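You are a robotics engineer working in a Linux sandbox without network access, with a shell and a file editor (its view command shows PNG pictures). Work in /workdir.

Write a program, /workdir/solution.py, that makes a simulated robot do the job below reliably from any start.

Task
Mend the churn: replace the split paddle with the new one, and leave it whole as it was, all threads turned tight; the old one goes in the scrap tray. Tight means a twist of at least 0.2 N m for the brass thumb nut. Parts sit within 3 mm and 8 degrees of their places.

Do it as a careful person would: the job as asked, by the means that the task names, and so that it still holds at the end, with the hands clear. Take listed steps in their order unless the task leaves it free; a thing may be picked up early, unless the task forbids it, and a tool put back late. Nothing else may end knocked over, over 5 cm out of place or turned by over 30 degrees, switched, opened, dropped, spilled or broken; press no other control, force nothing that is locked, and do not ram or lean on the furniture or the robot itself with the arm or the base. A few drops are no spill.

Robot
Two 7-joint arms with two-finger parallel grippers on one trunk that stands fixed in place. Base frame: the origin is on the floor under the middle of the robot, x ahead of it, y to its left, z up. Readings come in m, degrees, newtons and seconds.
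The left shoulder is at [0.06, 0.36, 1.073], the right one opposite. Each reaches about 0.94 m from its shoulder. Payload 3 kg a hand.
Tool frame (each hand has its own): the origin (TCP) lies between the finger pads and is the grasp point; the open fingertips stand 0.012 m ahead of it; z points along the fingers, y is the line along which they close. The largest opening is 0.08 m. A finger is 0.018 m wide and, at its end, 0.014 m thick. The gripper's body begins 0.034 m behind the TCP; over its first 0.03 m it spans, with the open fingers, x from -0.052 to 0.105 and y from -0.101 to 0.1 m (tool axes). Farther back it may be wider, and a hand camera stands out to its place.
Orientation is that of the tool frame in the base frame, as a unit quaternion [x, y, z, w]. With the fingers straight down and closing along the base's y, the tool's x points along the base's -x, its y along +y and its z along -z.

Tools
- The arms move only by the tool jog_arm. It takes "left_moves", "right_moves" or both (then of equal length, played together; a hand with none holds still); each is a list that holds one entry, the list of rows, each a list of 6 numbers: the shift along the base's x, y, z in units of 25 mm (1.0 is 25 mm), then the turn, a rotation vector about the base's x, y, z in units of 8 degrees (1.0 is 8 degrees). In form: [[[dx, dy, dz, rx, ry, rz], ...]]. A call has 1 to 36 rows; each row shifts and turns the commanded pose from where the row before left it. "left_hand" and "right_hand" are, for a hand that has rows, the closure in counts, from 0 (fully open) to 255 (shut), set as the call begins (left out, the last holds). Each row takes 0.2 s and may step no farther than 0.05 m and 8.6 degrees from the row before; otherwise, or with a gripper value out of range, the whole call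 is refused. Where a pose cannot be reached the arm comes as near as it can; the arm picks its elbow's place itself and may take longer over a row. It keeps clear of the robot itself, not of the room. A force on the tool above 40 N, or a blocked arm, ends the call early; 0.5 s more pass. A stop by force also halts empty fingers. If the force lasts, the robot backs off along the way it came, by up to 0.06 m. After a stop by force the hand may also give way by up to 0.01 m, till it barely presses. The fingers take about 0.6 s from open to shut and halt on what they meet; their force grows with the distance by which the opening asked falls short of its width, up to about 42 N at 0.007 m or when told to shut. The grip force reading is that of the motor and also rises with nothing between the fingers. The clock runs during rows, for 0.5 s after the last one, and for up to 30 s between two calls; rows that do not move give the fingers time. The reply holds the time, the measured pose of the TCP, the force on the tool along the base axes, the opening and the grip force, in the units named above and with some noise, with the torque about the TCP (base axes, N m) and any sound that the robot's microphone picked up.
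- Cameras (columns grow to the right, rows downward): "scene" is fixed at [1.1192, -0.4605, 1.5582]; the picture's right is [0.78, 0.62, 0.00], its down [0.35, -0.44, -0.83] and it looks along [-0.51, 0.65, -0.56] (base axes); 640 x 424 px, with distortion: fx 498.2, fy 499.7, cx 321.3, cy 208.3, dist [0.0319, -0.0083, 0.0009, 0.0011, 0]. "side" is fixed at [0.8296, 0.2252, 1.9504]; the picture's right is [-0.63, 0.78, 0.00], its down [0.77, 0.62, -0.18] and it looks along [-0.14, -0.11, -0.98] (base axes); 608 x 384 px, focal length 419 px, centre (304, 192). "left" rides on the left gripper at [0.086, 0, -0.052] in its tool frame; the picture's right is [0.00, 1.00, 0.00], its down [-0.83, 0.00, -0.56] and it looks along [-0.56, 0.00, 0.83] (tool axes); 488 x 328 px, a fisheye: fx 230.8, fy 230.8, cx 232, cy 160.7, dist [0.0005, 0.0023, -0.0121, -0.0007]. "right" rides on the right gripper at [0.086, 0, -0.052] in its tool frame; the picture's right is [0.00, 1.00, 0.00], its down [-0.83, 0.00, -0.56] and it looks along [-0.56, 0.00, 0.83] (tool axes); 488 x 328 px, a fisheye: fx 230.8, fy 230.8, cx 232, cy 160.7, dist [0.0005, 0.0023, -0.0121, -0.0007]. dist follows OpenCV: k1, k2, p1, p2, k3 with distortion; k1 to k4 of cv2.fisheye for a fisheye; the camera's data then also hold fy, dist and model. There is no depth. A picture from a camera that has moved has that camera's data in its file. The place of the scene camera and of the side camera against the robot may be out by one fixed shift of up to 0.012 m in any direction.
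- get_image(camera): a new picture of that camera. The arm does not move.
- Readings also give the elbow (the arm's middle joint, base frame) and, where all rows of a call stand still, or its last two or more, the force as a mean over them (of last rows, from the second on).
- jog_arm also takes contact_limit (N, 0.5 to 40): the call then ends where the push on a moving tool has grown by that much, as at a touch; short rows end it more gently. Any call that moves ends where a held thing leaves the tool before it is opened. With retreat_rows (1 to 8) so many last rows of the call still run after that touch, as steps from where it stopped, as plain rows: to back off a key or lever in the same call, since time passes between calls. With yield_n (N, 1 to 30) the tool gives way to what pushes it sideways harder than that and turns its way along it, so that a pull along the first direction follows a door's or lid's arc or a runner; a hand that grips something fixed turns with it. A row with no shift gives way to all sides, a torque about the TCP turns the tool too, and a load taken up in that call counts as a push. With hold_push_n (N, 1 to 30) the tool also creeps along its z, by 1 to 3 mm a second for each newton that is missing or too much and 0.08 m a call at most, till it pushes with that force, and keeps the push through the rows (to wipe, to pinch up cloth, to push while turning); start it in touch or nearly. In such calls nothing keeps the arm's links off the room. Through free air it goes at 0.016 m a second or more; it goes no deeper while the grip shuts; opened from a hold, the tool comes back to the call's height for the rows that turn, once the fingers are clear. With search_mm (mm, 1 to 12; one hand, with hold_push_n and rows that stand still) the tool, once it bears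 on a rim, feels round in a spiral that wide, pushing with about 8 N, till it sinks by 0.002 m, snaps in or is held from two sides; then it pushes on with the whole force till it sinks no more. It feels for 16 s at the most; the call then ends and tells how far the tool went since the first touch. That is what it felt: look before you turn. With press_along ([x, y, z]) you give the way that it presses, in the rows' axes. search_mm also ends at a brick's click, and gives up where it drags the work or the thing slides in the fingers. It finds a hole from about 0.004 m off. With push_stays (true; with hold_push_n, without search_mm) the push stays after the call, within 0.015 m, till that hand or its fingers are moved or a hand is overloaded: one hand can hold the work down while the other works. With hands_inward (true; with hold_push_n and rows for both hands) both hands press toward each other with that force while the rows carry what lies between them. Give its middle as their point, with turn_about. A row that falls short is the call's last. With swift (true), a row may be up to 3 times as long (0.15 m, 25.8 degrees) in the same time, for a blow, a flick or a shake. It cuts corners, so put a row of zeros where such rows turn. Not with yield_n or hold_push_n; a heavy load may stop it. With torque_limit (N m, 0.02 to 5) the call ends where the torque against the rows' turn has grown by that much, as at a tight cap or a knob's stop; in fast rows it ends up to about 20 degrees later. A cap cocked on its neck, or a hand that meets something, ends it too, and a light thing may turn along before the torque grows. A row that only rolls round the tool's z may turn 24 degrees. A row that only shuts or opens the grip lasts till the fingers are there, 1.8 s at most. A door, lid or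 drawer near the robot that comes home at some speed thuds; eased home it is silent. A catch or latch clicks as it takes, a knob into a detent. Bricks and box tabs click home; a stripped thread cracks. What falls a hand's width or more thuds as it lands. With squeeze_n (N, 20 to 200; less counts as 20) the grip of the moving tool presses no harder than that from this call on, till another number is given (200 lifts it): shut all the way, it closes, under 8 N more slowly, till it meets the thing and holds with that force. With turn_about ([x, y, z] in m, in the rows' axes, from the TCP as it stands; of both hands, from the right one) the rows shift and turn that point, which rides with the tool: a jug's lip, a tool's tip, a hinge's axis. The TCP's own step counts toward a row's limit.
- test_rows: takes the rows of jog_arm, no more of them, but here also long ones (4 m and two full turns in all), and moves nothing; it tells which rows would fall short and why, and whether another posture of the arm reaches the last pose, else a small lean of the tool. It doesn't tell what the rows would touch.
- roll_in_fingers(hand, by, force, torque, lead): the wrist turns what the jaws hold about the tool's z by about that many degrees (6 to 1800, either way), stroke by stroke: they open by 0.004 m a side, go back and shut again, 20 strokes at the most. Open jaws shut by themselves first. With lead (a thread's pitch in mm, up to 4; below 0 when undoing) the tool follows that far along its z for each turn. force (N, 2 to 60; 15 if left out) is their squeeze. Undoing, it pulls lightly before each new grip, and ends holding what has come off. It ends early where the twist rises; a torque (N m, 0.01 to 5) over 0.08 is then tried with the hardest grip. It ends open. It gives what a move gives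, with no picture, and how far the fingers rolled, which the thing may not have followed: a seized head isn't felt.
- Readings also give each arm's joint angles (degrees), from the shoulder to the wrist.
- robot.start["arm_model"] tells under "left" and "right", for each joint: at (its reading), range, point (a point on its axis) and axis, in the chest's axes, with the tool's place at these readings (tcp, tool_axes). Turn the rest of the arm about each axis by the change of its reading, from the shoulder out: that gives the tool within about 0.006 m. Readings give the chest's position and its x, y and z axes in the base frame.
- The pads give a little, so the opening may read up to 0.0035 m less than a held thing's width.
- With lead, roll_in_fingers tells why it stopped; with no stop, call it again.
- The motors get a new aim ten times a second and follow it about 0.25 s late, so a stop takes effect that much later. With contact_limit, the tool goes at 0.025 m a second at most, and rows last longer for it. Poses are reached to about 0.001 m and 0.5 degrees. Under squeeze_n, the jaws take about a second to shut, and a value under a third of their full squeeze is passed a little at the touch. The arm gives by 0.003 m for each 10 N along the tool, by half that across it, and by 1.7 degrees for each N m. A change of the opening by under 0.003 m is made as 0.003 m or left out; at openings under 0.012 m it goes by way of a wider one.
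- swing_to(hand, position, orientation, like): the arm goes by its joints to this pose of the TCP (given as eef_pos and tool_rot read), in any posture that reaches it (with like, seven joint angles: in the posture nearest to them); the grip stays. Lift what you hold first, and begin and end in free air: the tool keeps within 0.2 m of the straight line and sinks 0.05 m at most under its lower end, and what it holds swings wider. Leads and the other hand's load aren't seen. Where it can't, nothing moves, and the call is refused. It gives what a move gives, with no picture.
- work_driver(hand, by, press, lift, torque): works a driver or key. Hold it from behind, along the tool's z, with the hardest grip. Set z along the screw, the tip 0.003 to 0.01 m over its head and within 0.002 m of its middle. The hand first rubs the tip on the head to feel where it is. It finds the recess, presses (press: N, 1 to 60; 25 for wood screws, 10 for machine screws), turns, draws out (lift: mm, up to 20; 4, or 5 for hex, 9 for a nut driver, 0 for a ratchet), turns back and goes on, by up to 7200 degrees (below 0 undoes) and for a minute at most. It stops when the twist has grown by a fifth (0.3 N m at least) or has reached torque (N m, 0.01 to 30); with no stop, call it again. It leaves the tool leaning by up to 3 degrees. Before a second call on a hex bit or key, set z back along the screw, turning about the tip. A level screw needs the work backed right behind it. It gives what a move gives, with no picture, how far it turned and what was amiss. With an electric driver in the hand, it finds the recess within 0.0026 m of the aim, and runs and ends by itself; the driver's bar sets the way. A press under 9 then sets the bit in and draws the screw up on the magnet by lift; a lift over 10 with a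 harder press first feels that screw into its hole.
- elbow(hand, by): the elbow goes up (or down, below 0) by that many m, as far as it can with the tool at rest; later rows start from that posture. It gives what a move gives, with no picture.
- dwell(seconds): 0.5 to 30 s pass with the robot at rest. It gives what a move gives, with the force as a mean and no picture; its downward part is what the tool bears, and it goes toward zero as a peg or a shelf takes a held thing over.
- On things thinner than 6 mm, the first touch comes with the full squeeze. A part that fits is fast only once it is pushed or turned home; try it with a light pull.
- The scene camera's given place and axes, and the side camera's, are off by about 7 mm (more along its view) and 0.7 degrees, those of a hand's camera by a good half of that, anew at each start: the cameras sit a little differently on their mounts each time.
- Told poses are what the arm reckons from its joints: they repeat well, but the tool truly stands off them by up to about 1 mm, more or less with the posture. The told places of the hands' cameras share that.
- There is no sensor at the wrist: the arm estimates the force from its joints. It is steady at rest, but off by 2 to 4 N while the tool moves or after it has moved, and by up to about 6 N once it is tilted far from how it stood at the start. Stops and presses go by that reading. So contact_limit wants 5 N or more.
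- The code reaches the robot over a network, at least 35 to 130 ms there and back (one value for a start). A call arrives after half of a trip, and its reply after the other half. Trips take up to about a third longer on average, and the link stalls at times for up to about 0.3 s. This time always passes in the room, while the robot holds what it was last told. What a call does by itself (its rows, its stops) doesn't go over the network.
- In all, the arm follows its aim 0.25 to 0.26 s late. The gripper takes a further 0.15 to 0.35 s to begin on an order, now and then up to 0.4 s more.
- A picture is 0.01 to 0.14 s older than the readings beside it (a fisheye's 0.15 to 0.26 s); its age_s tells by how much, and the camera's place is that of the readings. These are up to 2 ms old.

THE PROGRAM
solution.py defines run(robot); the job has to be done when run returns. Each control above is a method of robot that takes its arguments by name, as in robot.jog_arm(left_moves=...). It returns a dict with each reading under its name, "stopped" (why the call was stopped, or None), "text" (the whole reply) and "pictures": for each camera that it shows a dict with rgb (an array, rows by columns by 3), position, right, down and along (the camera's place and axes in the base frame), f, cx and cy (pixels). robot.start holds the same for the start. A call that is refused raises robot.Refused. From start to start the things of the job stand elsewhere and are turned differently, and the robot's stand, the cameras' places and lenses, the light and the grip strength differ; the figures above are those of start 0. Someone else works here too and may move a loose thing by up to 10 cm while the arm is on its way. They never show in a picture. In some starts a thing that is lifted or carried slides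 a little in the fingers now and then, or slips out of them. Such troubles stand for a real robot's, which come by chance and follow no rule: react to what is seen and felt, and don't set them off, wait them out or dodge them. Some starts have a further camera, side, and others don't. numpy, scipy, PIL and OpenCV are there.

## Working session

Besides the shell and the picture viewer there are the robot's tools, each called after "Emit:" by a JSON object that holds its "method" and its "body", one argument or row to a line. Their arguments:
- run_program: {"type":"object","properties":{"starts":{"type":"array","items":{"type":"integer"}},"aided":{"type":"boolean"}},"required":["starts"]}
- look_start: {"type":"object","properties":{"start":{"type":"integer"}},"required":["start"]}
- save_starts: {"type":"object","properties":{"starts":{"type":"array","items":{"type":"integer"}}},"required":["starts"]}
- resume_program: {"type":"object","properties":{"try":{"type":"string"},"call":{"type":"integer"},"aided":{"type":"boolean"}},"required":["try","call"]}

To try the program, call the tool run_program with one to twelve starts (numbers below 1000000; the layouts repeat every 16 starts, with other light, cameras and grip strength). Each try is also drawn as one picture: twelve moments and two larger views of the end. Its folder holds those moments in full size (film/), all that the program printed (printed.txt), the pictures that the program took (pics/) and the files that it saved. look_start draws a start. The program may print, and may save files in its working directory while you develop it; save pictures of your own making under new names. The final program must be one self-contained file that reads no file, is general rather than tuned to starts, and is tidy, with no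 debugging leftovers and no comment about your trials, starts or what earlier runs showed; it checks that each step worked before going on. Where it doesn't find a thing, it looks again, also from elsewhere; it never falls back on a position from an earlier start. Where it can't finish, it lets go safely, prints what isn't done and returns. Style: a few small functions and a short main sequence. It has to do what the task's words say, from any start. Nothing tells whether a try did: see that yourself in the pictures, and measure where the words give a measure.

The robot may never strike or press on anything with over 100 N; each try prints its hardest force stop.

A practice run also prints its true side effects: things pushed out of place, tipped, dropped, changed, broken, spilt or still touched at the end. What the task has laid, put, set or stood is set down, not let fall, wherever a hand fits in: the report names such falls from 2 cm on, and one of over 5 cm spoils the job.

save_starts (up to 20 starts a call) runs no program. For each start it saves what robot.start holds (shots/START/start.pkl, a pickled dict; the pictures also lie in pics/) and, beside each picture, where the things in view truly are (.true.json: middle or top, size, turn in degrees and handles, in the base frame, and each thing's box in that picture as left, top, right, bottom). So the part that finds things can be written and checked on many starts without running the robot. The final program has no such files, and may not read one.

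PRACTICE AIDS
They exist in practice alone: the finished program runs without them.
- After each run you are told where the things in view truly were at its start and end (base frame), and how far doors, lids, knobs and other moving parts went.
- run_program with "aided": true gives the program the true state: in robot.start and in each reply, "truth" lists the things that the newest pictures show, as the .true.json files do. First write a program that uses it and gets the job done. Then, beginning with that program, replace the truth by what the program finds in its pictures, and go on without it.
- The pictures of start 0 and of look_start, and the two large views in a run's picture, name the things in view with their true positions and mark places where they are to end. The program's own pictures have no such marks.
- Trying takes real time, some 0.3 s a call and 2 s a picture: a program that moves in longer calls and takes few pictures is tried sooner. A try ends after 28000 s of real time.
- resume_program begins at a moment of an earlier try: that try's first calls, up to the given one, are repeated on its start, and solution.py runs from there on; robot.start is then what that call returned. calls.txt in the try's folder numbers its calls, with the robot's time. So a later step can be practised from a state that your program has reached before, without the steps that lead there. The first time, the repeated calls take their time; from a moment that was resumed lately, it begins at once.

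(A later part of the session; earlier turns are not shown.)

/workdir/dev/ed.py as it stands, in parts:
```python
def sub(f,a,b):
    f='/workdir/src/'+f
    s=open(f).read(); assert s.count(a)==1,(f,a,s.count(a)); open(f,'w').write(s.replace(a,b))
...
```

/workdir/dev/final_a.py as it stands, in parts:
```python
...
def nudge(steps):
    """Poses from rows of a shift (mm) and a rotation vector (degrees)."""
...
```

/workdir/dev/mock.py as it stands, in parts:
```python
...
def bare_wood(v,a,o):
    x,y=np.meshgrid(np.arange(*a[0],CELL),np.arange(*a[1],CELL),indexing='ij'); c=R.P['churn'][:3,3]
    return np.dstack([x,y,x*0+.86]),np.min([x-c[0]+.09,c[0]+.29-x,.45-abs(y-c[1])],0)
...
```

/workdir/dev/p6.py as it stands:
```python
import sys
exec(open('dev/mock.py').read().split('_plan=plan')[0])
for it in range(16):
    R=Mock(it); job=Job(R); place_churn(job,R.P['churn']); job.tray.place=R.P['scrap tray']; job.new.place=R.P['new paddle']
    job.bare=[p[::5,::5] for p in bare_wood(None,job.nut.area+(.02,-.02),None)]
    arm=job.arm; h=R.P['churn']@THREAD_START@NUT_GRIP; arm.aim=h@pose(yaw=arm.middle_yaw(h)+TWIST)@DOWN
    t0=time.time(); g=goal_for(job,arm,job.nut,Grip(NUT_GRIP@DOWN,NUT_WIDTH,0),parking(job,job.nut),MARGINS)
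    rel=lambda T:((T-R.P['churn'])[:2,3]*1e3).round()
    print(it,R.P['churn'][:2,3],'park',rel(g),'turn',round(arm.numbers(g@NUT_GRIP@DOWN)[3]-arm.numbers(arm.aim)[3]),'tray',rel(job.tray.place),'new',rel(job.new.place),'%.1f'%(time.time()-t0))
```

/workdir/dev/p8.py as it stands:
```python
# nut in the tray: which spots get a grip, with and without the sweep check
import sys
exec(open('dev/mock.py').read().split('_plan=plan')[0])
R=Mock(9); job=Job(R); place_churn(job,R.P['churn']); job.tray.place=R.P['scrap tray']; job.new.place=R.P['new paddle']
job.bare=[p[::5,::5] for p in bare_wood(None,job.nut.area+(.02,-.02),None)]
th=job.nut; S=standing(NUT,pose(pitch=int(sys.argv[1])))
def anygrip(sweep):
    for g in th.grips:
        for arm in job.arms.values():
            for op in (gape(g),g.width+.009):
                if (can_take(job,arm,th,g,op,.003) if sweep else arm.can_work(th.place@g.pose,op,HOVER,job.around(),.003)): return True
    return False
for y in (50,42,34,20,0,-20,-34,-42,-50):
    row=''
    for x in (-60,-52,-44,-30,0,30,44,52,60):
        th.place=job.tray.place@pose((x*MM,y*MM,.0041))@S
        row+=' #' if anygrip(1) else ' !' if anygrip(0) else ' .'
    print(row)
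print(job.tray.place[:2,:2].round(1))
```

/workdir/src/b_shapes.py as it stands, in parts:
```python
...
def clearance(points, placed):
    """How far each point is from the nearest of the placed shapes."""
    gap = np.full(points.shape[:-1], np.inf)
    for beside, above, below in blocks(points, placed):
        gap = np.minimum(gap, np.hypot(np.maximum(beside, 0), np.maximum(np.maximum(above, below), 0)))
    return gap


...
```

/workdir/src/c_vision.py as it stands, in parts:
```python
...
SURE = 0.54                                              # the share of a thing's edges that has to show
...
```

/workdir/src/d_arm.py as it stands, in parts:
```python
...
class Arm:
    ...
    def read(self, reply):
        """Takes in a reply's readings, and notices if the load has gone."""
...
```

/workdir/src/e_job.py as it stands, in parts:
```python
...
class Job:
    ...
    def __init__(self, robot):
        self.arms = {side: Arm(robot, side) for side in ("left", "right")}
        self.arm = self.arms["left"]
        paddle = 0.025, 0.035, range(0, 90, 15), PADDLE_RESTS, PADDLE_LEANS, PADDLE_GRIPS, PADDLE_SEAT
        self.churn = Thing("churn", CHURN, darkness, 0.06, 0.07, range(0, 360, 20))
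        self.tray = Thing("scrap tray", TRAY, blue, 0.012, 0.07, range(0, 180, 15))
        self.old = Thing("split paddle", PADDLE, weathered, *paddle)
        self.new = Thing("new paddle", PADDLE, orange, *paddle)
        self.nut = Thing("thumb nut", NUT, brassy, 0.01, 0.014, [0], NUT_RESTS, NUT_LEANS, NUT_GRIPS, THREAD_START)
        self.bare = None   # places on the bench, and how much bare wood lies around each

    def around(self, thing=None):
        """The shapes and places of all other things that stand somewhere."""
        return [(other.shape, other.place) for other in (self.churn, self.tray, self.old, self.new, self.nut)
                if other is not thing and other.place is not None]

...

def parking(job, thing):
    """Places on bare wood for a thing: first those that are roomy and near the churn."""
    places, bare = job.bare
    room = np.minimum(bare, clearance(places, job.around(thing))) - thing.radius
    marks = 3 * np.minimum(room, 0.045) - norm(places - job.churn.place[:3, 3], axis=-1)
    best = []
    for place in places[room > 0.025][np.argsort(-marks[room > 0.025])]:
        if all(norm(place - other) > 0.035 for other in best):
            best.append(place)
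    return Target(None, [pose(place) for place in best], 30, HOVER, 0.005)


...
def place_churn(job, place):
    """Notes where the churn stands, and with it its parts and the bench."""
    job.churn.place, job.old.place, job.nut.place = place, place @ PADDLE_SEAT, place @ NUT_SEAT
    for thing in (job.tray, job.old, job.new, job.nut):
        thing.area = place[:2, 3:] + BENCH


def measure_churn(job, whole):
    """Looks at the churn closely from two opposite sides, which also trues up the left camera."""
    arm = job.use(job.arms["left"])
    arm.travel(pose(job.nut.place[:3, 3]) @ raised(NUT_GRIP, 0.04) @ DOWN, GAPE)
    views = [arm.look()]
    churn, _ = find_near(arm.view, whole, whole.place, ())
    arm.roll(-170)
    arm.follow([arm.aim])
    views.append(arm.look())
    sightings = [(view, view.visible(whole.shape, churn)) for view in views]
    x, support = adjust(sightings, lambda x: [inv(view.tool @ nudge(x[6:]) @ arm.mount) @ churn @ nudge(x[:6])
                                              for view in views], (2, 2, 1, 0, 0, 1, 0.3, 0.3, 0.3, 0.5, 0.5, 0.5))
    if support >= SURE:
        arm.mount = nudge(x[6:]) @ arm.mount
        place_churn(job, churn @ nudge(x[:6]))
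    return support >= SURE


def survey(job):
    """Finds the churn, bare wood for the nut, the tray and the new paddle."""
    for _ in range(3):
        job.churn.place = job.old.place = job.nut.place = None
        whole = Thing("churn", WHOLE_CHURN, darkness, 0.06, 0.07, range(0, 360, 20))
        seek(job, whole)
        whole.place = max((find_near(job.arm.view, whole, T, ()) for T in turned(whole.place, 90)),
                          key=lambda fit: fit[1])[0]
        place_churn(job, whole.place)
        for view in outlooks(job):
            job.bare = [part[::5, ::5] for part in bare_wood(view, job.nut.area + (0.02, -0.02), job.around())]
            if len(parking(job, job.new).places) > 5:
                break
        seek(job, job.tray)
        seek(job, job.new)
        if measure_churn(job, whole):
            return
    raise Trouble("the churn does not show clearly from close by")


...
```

```bash
cd /workdir; python3 - <<'E'
exec(open('/workdir/dev/ed.py').read())
sub('e_job.py','''        self.bare = None   # places on the bench, and how much bare wood lies around each
''','''        self.bare = []   # rows of a place on the bench and how much bare wood lies around it
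''')
sub('e_job.py','''def parking(job, thing):
    """Places on bare wood for a thing: first those that are roomy and near the churn."""
    places, bare = job.bare
    room = np.minimum(bare, clearance(places, job.around(thing))) - thing.radius
''','''def note_bare_wood(job, view):
    """Adds the bare wood that a picture shows to what is known of the bench."""
    cells = np.dstack(bare_wood(view, job.nut.area + (0.02, -0.02), job.around()))
    job.bare.extend(cells[::5, ::5].reshape(-1, 4))


def parking(job, thing):
    """Places on bare wood for a thing: first those that are roomy and near the churn."""
    places, bare = np.hsplit(np.array(job.bare), [3])
    room = np.minimum(bare[:, 0], clearance(places, job.around(thing))) - thing.radius
''')
sub('e_job.py','''            job.bare = [part[::5, ::5] for part in bare_wood(view, job.nut.area + (0.02, -0.02), job.around())]
''','''            note_bare_wood(job, view)
''')
sub('e_job.py','''        job.churn.place = job.old.place = job.nut.place = None
''','''        job.churn.place = job.old.place = job.nut.place = None
        job.bare.clear()
''')
sub('e_job.py','''        place_churn(job, churn @ nudge(x[:6]))
    return support >= SURE''','''        place_churn(job, churn @ nudge(x[:6]))
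        for view in views:
            note_bare_wood(job, view)
    return support >= SURE''')
E
sed -i 's/job.bare=\[p\[::5,::5\] for p in bare_wood(None,job.nut.area+(.02,-.02),None)\]/note_bare_wood(job,None)/' dev/p4.py dev/p6.py dev/p8.py
dev/build.sh dev; (python3 dev/mock.py 16 > /tmp/a0 2>&1 & python3 dev/mock.py 16 r > /tmp/a1 2>&1; wait); grep -c "is mended" /tmp/a0 /tmp/a1; grep -hE "Stopped|\[\(|Error|not clear" /tmp/a0 /tmp/a1 | cut -c1-200; tail -1 /tmp/a0
```

```text
1451 solution.py
/tmp/a0:16
/tmp/a1:16
15 churn [0.68 0.05] rel [ 0.055 -0.297] ('right', 0, 0.0368) t 306 calls 132 pics 14 room 0.012 cpu 2.3 []
```

Emit:
{"method": "run_program", "body": {
  "starts": [83,84,85,86,87,88,89,90,91,92,97,113],
  "aided": true
}}

```text
start 83: the program ran to its end; ended at 307 s after 185 calls; force stops 0; side effects: none; picture: runs/033_start83/film.png
truly, at the start (base frame, m): new paddle middle [0.813, 0.051, 0.882], turned 109.0 degrees; brass thumb nut middle [0.68, 0.15, 1.017], turned -90.0 degrees; split paddle middle [0.68, 0.15, 0.986], turned -90.0 degrees; scrap tray top [0.761, 0.354, 0.864], turned -58.0 degrees
truly, at the end (base frame, m): new paddle middle [0.68, 0.15, 0.986], turned -180.0 degrees; brass thumb nut middle [0.68, 0.15, 1.017], turned 59.0 degrees; split paddle middle [0.763, 0.356, 0.886], turned -88.0 degrees; scrap tray top [0.761, 0.354, 0.864], turned -58.0 degrees
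truly, parts that move: keeper tray slides from 0 (shut) to 270 (open) mm: 0.1 at the start, 0.1 to 0.1 on the way, 0.1 at the end; ripening tomato tray slides from 0 (shut) to 270 (open) mm: 0 at the start, 0 to 0 on the way, 0 at the end; winter lemon tray slides from 0 (shut) to 270 (open) mm: 0 at the start, 0 to 0 on the way, 0 at the end; early quince tray slides from 0 (shut) to 270 (open) mm: 0 at the start, 0 to 0 on the way, 0 at the end; pippin tray slides from 0 (shut) to 270 (open) mm: 0 at the start, 0 to 0 on the way, 0 at the end; pearmain tray slides from 0 (shut) to 270 (open) mm: 0 at the start, 0 to 0 on the way, 0 at the end; produce scale pan slides from -1 (shut) to 14 (open) mm: 0 at the start, 0 to 0 on the way, 0 at the end
#182 The thumb nut is home and stands a twist of 0.49 N m.
#182 The churn is mended.
robot time 307.3

start 84: the program ran to its end; ended at 311 s after 189 calls; force stops 0; side effects: none; picture: runs/033_start84/film.png
truly, at the start (base frame, m): new paddle middle [0.802, -0.18, 0.882], turned 114.0 degrees; brass thumb nut middle [0.68, 0.05, 1.017], turned -90.0 degrees; split paddle middle [0.68, 0.05, 0.986], turned -90.0 degrees; scrap tray top [0.697, 0.249, 0.864], turned -93.0 degrees; scrap tray middle [0.697, 0.249, 0.871], turned -93.0 degrees
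truly, at the end (base frame, m): new paddle middle [0.68, 0.05, 0.986], turned 90.0 degrees; brass thumb nut middle [0.68, 0.05, 1.017], turned 78.0 degrees; split paddle middle [0.696, 0.249, 0.886], turned -93.0 degrees; scrap tray top [0.697, 0.249, 0.864], turned -93.0 degrees
truly, parts that move: ripening tomato tray slides from 0 (shut) to 270 (open) mm: 0 at the start, 0 to 0 on the way, 0 at the end; keeper tray slides from 0 (shut) to 270 (open) mm: 0.1 at the start, 0.1 to 0.1 on the way, 0.1 at the end; winter lemon tray slides from 0 (shut) to 270 (open) mm: 0 at the start, 0 to 0 on the way, 0 at the end; early quince tray slides from 0 (shut) to 270 (open) mm: 0 at the start, 0 to 0 on the way, 0 at the end; pippin tray slides from 0 (shut) to 270 (open) mm: 0 at the start, 0 to 0 on the way, 0 at the end; pearmain tray slides from 0 (shut) to 270 (open) mm: 0 at the start, 0 to 0 on the way, 0 at the end; produce scale pan slides from -1 (shut) to 14 (open) mm: 0 at the start, 0 to 0 on the way, 0 at the end
#186 The thumb nut is home and stands a twist of 0.39 N m.
#186 The churn is mended.
robot time 311.5

start 85: the program ran to its end; ended at 300 s after 169 calls; force stops 0; side effects: none; picture: runs/033_start85/film.png
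truly, at the start (base frame, m): new paddle middle [0.67, -0.081, 0.882], turned 50.0 degrees; brass thumb nut middle [0.68, 0.05, 1.017], turned -90.0 degrees; split paddle middle [0.68, 0.05, 0.986], turned -90.0 degrees; scrap tray top [0.761, 0.342, 0.864], turned -101.0 degrees; scrap tray middle [0.761, 0.342, 0.871], turned -101.0 degrees
truly, at the end (base frame, m): new paddle middle [0.68, 0.05, 0.986], turned 90.0 degrees; brass thumb nut middle [0.68, 0.05, 1.017], turned -38.0 degrees; split paddle middle [0.763, 0.34, 0.886], turned -102.0 degrees; scrap tray top [0.761, 0.342, 0.864], turned -101.0 degrees
truly, parts that move: ripening tomato tray slides from 0 (shut) to 270 (open) mm: 0 at the start, 0 to 0 on the way, 0 at the end; keeper tray slides from 0 (shut) to 270 (open) mm: 0.1 at the start, 0.1 to 0.1 on the way, 0.1 at the end; pippin tray slides from 0 (shut) to 270 (open) mm: 0 at the start, 0 to 0 on the way, 0 at the end; pearmain tray slides from 0 (shut) to 270 (open) mm: 0 at the start, 0 to 0 on the way, 0 at the end; winter lemon tray slides from 0 (shut) to 270 (open) mm: 0 at the start, 0 to 0 on the way, 0 at the end; early quince tray slides from 0 (shut) to 270 (open) mm: 0 at the start, 0 to 0 on the way, 0 at the end
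#166 The thumb nut is home and stands a twist of 0.46 N m.
#166 The churn is mended.
robot time 300.1

start 86: the program ran to its end; ended at 297 s after 172 calls; force stops 0; side effects: none; picture: runs/033_start86/film.png
truly, at the start (base frame, m): new paddle middle [0.747, -0.127, 0.882], turned -144.0 degrees; brass thumb nut middle [0.68, 0.15, 1.017], turned -90.0 degrees; split paddle middle [0.68, 0.15, 0.986], turned -90.0 degrees; scrap tray top [0.753, 0.389, 0.864], turned -99.0 degrees; scrap tray middle [0.753, 0.389, 0.871], turned -99.0 degrees
truly, at the end (base frame, m): new paddle middle [0.68, 0.15, 0.986], turned 180.0 degrees; brass thumb nut middle [0.68, 0.15, 1.017], turned 69.0 degrees; split paddle middle [0.753, 0.391, 0.886], turned -99.0 degrees; scrap tray top [0.753, 0.389, 0.864], turned -99.0 degrees
truly, parts that move: ripening tomato tray slides from 0 (shut) to 270 (open) mm: 0 at the start, 0 to 0 on the way, 0 at the end; keeper tray slides from 0 (shut) to 270 (open) mm: 0.1 at the start, 0.1 to 0.1 on the way, 0.1 at the end; winter lemon tray slides from 0 (shut) to 270 (open) mm: 0 at the start, 0 to 0 on the way, 0 at the end; early quince tray slides from 0 (shut) to 270 (open) mm: 0 at the start, 0 to 0 on the way, 0 at the end; pippin tray slides from 0 (shut) to 270 (open) mm: 0 at the start, 0 to 0 on the way, 0 at the end; pearmain tray slides from 0 (shut) to 270 (open) mm: 0 at the start, 0 to 0 on the way, 0 at the end
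#169 The thumb nut is home and stands a twist of 0.49 N m.
#169 The churn is mended.
robot time 297.1

start 87: the program ran to its end; ended at 308 s after 176 calls; force stops 0; side effects: none; picture: runs/033_start87/film.png
truly, at the start (base frame, m): new paddle middle [0.762, -0.095, 0.882], turned 129.0 degrees; brass thumb nut middle [0.68, 0.1, 1.017], turned -90.0 degrees; split paddle middle [0.68, 0.1, 0.986], turned -90.0 degrees; scrap tray top [0.788, 0.341, 0.864], turned -51.0 degrees
truly, at the end (base frame, m): new paddle middle [0.68, 0.1, 0.986], turned 90.0 degrees; brass thumb nut middle [0.68, 0.1, 1.017], turned 83.0 degrees; split paddle middle [0.79, 0.343, 0.886], turned -82.0 degrees; scrap tray top [0.788, 0.341, 0.864], turned -51.0 degrees
truly, parts that move: keeper tray slides from 0 (shut) to 270 (open) mm: 0.1 at the start, 0.1 to 0.1 on the way, 0.1 at the end; ripening tomato tray slides from 0 (shut) to 270 (open) mm: 0 at the start, 0 to 0 on the way, 0 at the end; pippin tray slides from 0 (shut) to 270 (open) mm: 0 at the start, 0 to 0 on the way, 0 at the end; pearmain tray slides from 0 (shut) to 270 (open) mm: 0 at the start, 0 to 0 on the way, 0 at the end; winter lemon tray slides from 0 (shut) to 270 (open) mm: 0 at the start, 0 to 0 on the way, 0 at the end; early quince tray slides from 0 (shut) to 270 (open) mm: 0 at the start, 0 to 0 on the way, 0 at the end
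#173 The thumb nut is home and stands a twist of 0.28 N m.
#173 The churn is mended.
robot time 307.6

start 88: the program ran to its end; ended at 323 s after 183 calls; force stops 0; side effects: none; picture: runs/033_start88/film.png
truly, at the start (base frame, m): new paddle middle [0.775, 0.135, 0.882], turned -154.0 degrees; brass thumb nut middle [0.63, 0.2, 1.017], turned -90.0 degrees; split paddle middle [0.63, 0.2, 0.986], turned -90.0 degrees; scrap tray top [0.65, 0.384, 0.864], turned -80.0 degrees
truly, at the end (base frame, m): new paddle middle [0.63, 0.2, 0.986], turned -180.0 degrees; brass thumb nut middle [0.63, 0.2, 1.017], turned 64.0 degrees; split paddle middle [0.651, 0.382, 0.886], turned -79.0 degrees; scrap tray top [0.65, 0.384, 0.864], turned -80.0 degrees; scrap tray middle [0.65, 0.384, 0.871], turned -80.0 degrees
truly, parts that move: keeper tray slides from 0 (shut) to 270 (open) mm: 0.1 at the start, 0.1 to 0.1 on the way, 0.1 at the end; ripening tomato tray slides from 0 (shut) to 270 (open) mm: 0 at the start, 0 to 0 on the way, 0 at the end; winter lemon tray slides from 0 (shut) to 270 (open) mm: 0 at the start, 0 to 0 on the way, 0 at the end; early quince tray slides from 0 (shut) to 270 (open) mm: 0 at the start, 0 to 0 on the way, 0 at the end; pippin tray slides from 0 (shut) to 270 (open) mm: 0 at the start, 0 to 0 on the way, 0 at the end; pearmain tray slides from 0 (shut) to 270 (open) mm: 0 at the start, 0 to 0 on the way, 0 at the end; produce scale pan slides from -1 (shut) to 14 (open) mm: 0 at the start, 0 to 0 on the way, 0 at the end
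#180 The thumb nut is home and stands a twist of 0.44 N m.
#180 The churn is mended.
robot time 323.1

start 89: the program ran to its end; ended at 356 s after 191 calls; force stops 0; side effects: none; picture: runs/033_start89/film.png
truly, at the start (base frame, m): new paddle middle [0.851, -0.03, 0.882], turned -10.0 degrees; brass thumb nut middle [0.68, 0.05, 1.017], turned -90.0 degrees; split paddle middle [0.68, 0.05, 0.986], turned -90.0 degrees; scrap tray top [0.746, 0.23, 0.864], turned -96.0 degrees
truly, at the end (base frame, m): new paddle middle [0.68, 0.05, 0.986], turned 0.0 degrees; brass thumb nut middle [0.68, 0.05, 1.017], turned 70.0 degrees; split paddle middle [0.748, 0.231, 0.886], turned -96.0 degrees; scrap tray top [0.746, 0.23, 0.864], turned -96.0 degrees
truly, parts that move: ripening tomato tray slides from 0 (shut) to 270 (open) mm: 0 at the start, 0 to 0 on the way, 0 at the end; keeper tray slides from 0 (shut) to 270 (open) mm: 0.1 at the start, 0.1 to 0.1 on the way, 0.1 at the end; winter lemon tray slides from 0 (shut) to 270 (open) mm: 0 at the start, 0 to 0 on the way, 0 at the end; early quince tray slides from 0 (shut) to 270 (open) mm: 0 at the start, 0 to 0 on the way, 0 at the end; pippin tray slides from 0 (shut) to 270 (open) mm: 0 at the start, 0 to 0 on the way, 0 at the end; pearmain tray slides from 0 (shut) to 270 (open) mm: 0 at the start, 0 to 0 on the way, 0 at the end; produce scale pan slides from -1 (shut) to 14 (open) mm: 0 at the start, 0 to 0 on the way, 0 at the end
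#88 the new paddle slipped out of the fingers; looking for it
#115 the thumb nut slipped out of the fingers; looking for it
#188 The thumb nut is home and stands a twist of 0.30 N m.
#188 The churn is mended.
robot time 356.2

start 90: the program ran to its end; ended at 302 s after 173 calls; force stops 0; side effects: none; picture: runs/033_start90/film.png
truly, at the start (base frame, m): new paddle middle [0.711, -0.148, 0.882], turned -116.0 degrees; brass thumb nut middle [0.68, 0.1, 1.017], turned -90.0 degrees; split paddle middle [0.68, 0.1, 0.986], turned -90.0 degrees; scrap tray top [0.822, 0.3, 0.864], turned -72.0 degrees
truly, at the end (base frame, m): new paddle middle [0.68, 0.1, 0.986], turned -90.0 degrees; brass thumb nut middle [0.68, 0.1, 1.017], turned -42.0 degrees; split paddle middle [0.824, 0.298, 0.886], turned -102.0 degrees; scrap tray top [0.822, 0.3, 0.864], turned -72.0 degrees
truly, parts that move: ripening tomato tray slides from 0 (shut) to 270 (open) mm: 0 at the start, 0 to 0 on the way, 0 at the end; keeper tray slides from 0 (shut) to 270 (open) mm: 0.1 at the start, 0.1 to 0.1 on the way, 0.1 at the end; pippin tray slides from 0 (shut) to 270 (open) mm: 0 at the start, 0 to 0 on the way, 0 at the end; pearmain tray slides from 0 (shut) to 270 (open) mm: 0 at the start, 0 to 0 on the way, 0 at the end; produce scale pan slides from -1 (shut) to 14 (open) mm: 0 at the start, 0 to 0 on the way, 0 at the end; winter lemon tray slides from 0 (shut) to 270 (open) mm: 0 at the start, 0 to 0 on the way, 0 at the end; early quince tray slides from 0 (shut) to 270 (open) mm: 0 at the start, 0 to 0 on the way, 0 at the end
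#170 The thumb nut is home and stands a twist of 0.29 N m.
#170 The churn is mended.
robot time 302.0

start 91: the program ran to its end; ended at 306 s after 182 calls; force stops 0; side effects: none; picture: runs/033_start91/film.png
truly, at the start (base frame, m): new paddle middle [0.821, -0.094, 0.882], turned 18.0 degrees; brass thumb nut middle [0.68, 0.1, 1.017], turned -90.0 degrees; split paddle middle [0.68, 0.1, 0.986], turned -90.0 degrees; scrap tray top [0.726, 0.371, 0.864], turned -96.0 degrees; scrap tray middle [0.726, 0.371, 0.871], turned -96.0 degrees
truly, at the end (base frame, m): new paddle middle [0.68, 0.1, 0.986], turned 90.0 degrees; brass thumb nut middle [0.68, 0.1, 1.017], turned 75.0 degrees; split paddle middle [0.726, 0.371, 0.886], turned -97.0 degrees; scrap tray top [0.726, 0.371, 0.864], turned -96.0 degrees
truly, parts that move: ripening tomato tray slides from 0 (shut) to 270 (open) mm: 0 at the start, 0 to 0 on the way, 0 at the end; keeper tray slides from 0 (shut) to 270 (open) mm: 0.1 at the start, 0.1 to 0.1 on the way, 0.1 at the end; winter lemon tray slides from 0 (shut) to 270 (open) mm: 0 at the start, 0 to 0 on the way, 0 at the end; early quince tray slides from 0 (shut) to 270 (open) mm: 0 at the start, 0 to 0 on the way, 0 at the end; pippin tray slides from 0 (shut) to 270 (open) mm: 0 at the start, 0 to 0 on the way, 0 at the end; pearmain tray slides from 0 (shut) to 270 (open) mm: 0 at the start, 0 to 0 on the way, 0 at the end; produce scale pan slides from -1 (shut) to 14 (open) mm: 0 at the start, 0 to 0 on the way, 0 at the end
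#179 The thumb nut is home and stands a twist of 0.40 N m.
#179 The churn is mended.
robot time 305.6

start 92: the program ran to its end; ended at 335 s after 180 calls; force stops 0; side effects: none; picture: runs/033_start92/film.png
truly, at the start (base frame, m): new paddle middle [0.65, 0.087, 0.882], turned 140.0 degrees; brass thumb nut middle [0.63, 0.2, 1.017], turned -90.0 degrees; split paddle middle [0.63, 0.2, 0.986], turned -90.0 degrees; scrap tray top [0.743, 0.461, 0.864], turned -67.0 degrees
truly, at the end (base frame, m): new paddle middle [0.63, 0.2, 0.986], turned 90.0 degrees; brass thumb nut middle [0.63, 0.2, 1.017], turned -61.0 degrees; split paddle middle [0.745, 0.458, 0.886], turned -97.0 degrees; scrap tray top [0.743, 0.461, 0.864], turned -67.0 degrees
truly, parts that move: keeper tray slides from 0 (shut) to 270 (open) mm: 0.1 at the start, 0.1 to 0.1 on the way, 0.1 at the end; ripening tomato tray slides from 0 (shut) to 270 (open) mm: 0 at the start, 0 to 0 on the way, 0 at the end; pippin tray slides from 0 (shut) to 270 (open) mm: 0 at the start, 0 to 0 on the way, 0 at the end; pearmain tray slides from 0 (shut) to 270 (open) mm: 0 at the start, 0 to 0 on the way, 0 at the end; winter lemon tray slides from 0 (shut) to 270 (open) mm: 0 at the start, 0 to 0 on the way, 0 at the end; early quince tray slides from 0 (shut) to 270 (open) mm: 0 at the start, 0 to 0 on the way, 0 at the end
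#72 the split paddle slipped out of the fingers; looking for it
#177 The thumb nut is home and stands a twist of 0.43 N m.
#177 The churn is mended.
robot time 335.2

start 97: the program ran to its end; ended at 175 s after 94 calls; force stops 0; side effects: dasher nut on the floor; picture: runs/033_start97/film.png
truly, at the start (base frame, m): new paddle middle [0.755, 0.025, 0.882], turned -69.0 degrees; brass thumb nut middle [0.73, 0.15, 1.017], turned -90.0 degrees; split paddle middle [0.73, 0.15, 0.986], turned -90.0 degrees; scrap tray top [0.784, 0.35, 0.864], turned -79.0 degrees
truly, at the end (base frame, m): new paddle middle [0.758, 0.005, 0.882], turned -16.0 degrees; brass thumb nut middle [0.982, -1.513, 0.009], turned -91.0 degrees; split paddle middle [0.73, 0.15, 0.986], turned -90.0 degrees; scrap tray top [0.784, 0.35, 0.864], turned -79.0 degrees
truly, parts that move: ripening tomato tray slides from 0 (shut) to 270 (open) mm: 0 at the start, 0 to 0 on the way, 0 at the end; keeper tray slides from 0 (shut) to 270 (open) mm: 0.1 at the start, 0.1 to 0.1 on the way, 0.1 at the end
#62 the thumb nut slipped out of the fingers; looking for it
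#91 Stopped: the thumb nut is nowhere to be seen. Not done: park nut, scrap old paddle, fit new paddle, seat nut, tighten nut
robot time 175.2

start 113: the program ran to its end; ended at 353 s after 201 calls; force stops 0; side effects: none; picture: runs/033_start113/film.png
truly, at the start (base frame, m): new paddle middle [0.755, 0.025, 0.882], turned -69.0 degrees; brass thumb nut middle [0.73, 0.15, 1.017], turned -90.0 degrees; split paddle middle [0.73, 0.15, 0.986], turned -90.0 degrees; scrap tray top [0.784, 0.35, 0.864], turned -79.0 degrees
truly, at the end (base frame, m): new paddle middle [0.73, 0.15, 0.986], turned 1.0 degrees; brass thumb nut middle [0.73, 0.15, 1.017], turned 45.0 degrees; split paddle middle [0.786, 0.351, 0.886], turned -79.0 degrees; scrap tray top [0.784, 0.35, 0.864], turned -79.0 degrees
truly, parts that move: ripening tomato tray slides from 0 (shut) to 270 (open) mm: 0 at the start, 0 to 0 on the way, 0 at the end; keeper tray slides from 0 (shut) to 270 (open) mm: 0.1 at the start, 0.1 to 0.1 on the way, 0.1 at the end; winter lemon tray slides from 0 (shut) to 270 (open) mm: 0 at the start, 0 to 0 on the way, 0 at the end; early quince tray slides from 0 (shut) to 270 (open) mm: 0 at the start, 0 to 0 on the way, 0 at the end; pippin tray slides from 0 (shut) to 270 (open) mm: 0 at the start, 0 to 0 on the way, 0 at the end; pearmain tray slides from 0 (shut) to 270 (open) mm: 0 at the start, 0 to 0 on the way, 0 at the end
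#60 the thumb nut slipped out of the fingers; looking for it
#101 the new paddle slipped out of the fingers; looking for it
#198 The thumb nut is home and stands a twist of 0.41 N m.
#198 The churn is mended.
robot time 352.7
```

```bash
cd /workdir; ls; ls dev src; wc -l src/*
```

```text
__pycache__
dev
pics
runs
shots
solution.py
src
start0
view
dev:
base.py
build.sh
c1.py
c10.py
c11.py
c12.py
c13.py
c14.py
c15.py
c16.py
c17.py
c18.py
c2.py
c3.py
c4.py
c5.py
c6.py
c7.py
c8.py
c9.py
e1.py
e2.py
e3.py
e4.py
e5.py
e6.py
ed.py
final_a.py
lay.py
lg.sh
lib.py
m1.py
m2.py
m3.py
m4.py
m5.py
m6.py
m7.py
mock.py
mont.py
n1.py
n2.py
n3.py
n4.py
n5.py
n6.py
p1.py
p2.py
p3.py
p4.py
p5.py
p6.py
p7.py
p8.py
p9.py
sheet.py
shim.py
solution_v1.py
src_v1
src_v2
src_v3
t1.py
t10.py
t11.py
t12.py
t13.py
t14.py
t15.py
t16.py
t17.py
t18.py
t2.py
t3.py
t4.py
t5.py
t6.py
t7.py
t8.py
t9.py
v1.py
vis0.py
x1.py
x2.py
x3.py
x4.py
xb.sh
xs.sh
zoom.py

src:
a_head.py
b_shapes.py
c_vision.py
d_arm.py
e_job.py
   82 src/a_head.py
  150 src/b_shapes.py
  391 src/c_vision.py
  207 src/d_arm.py
  543 src/e_job.py
 1373 total
```

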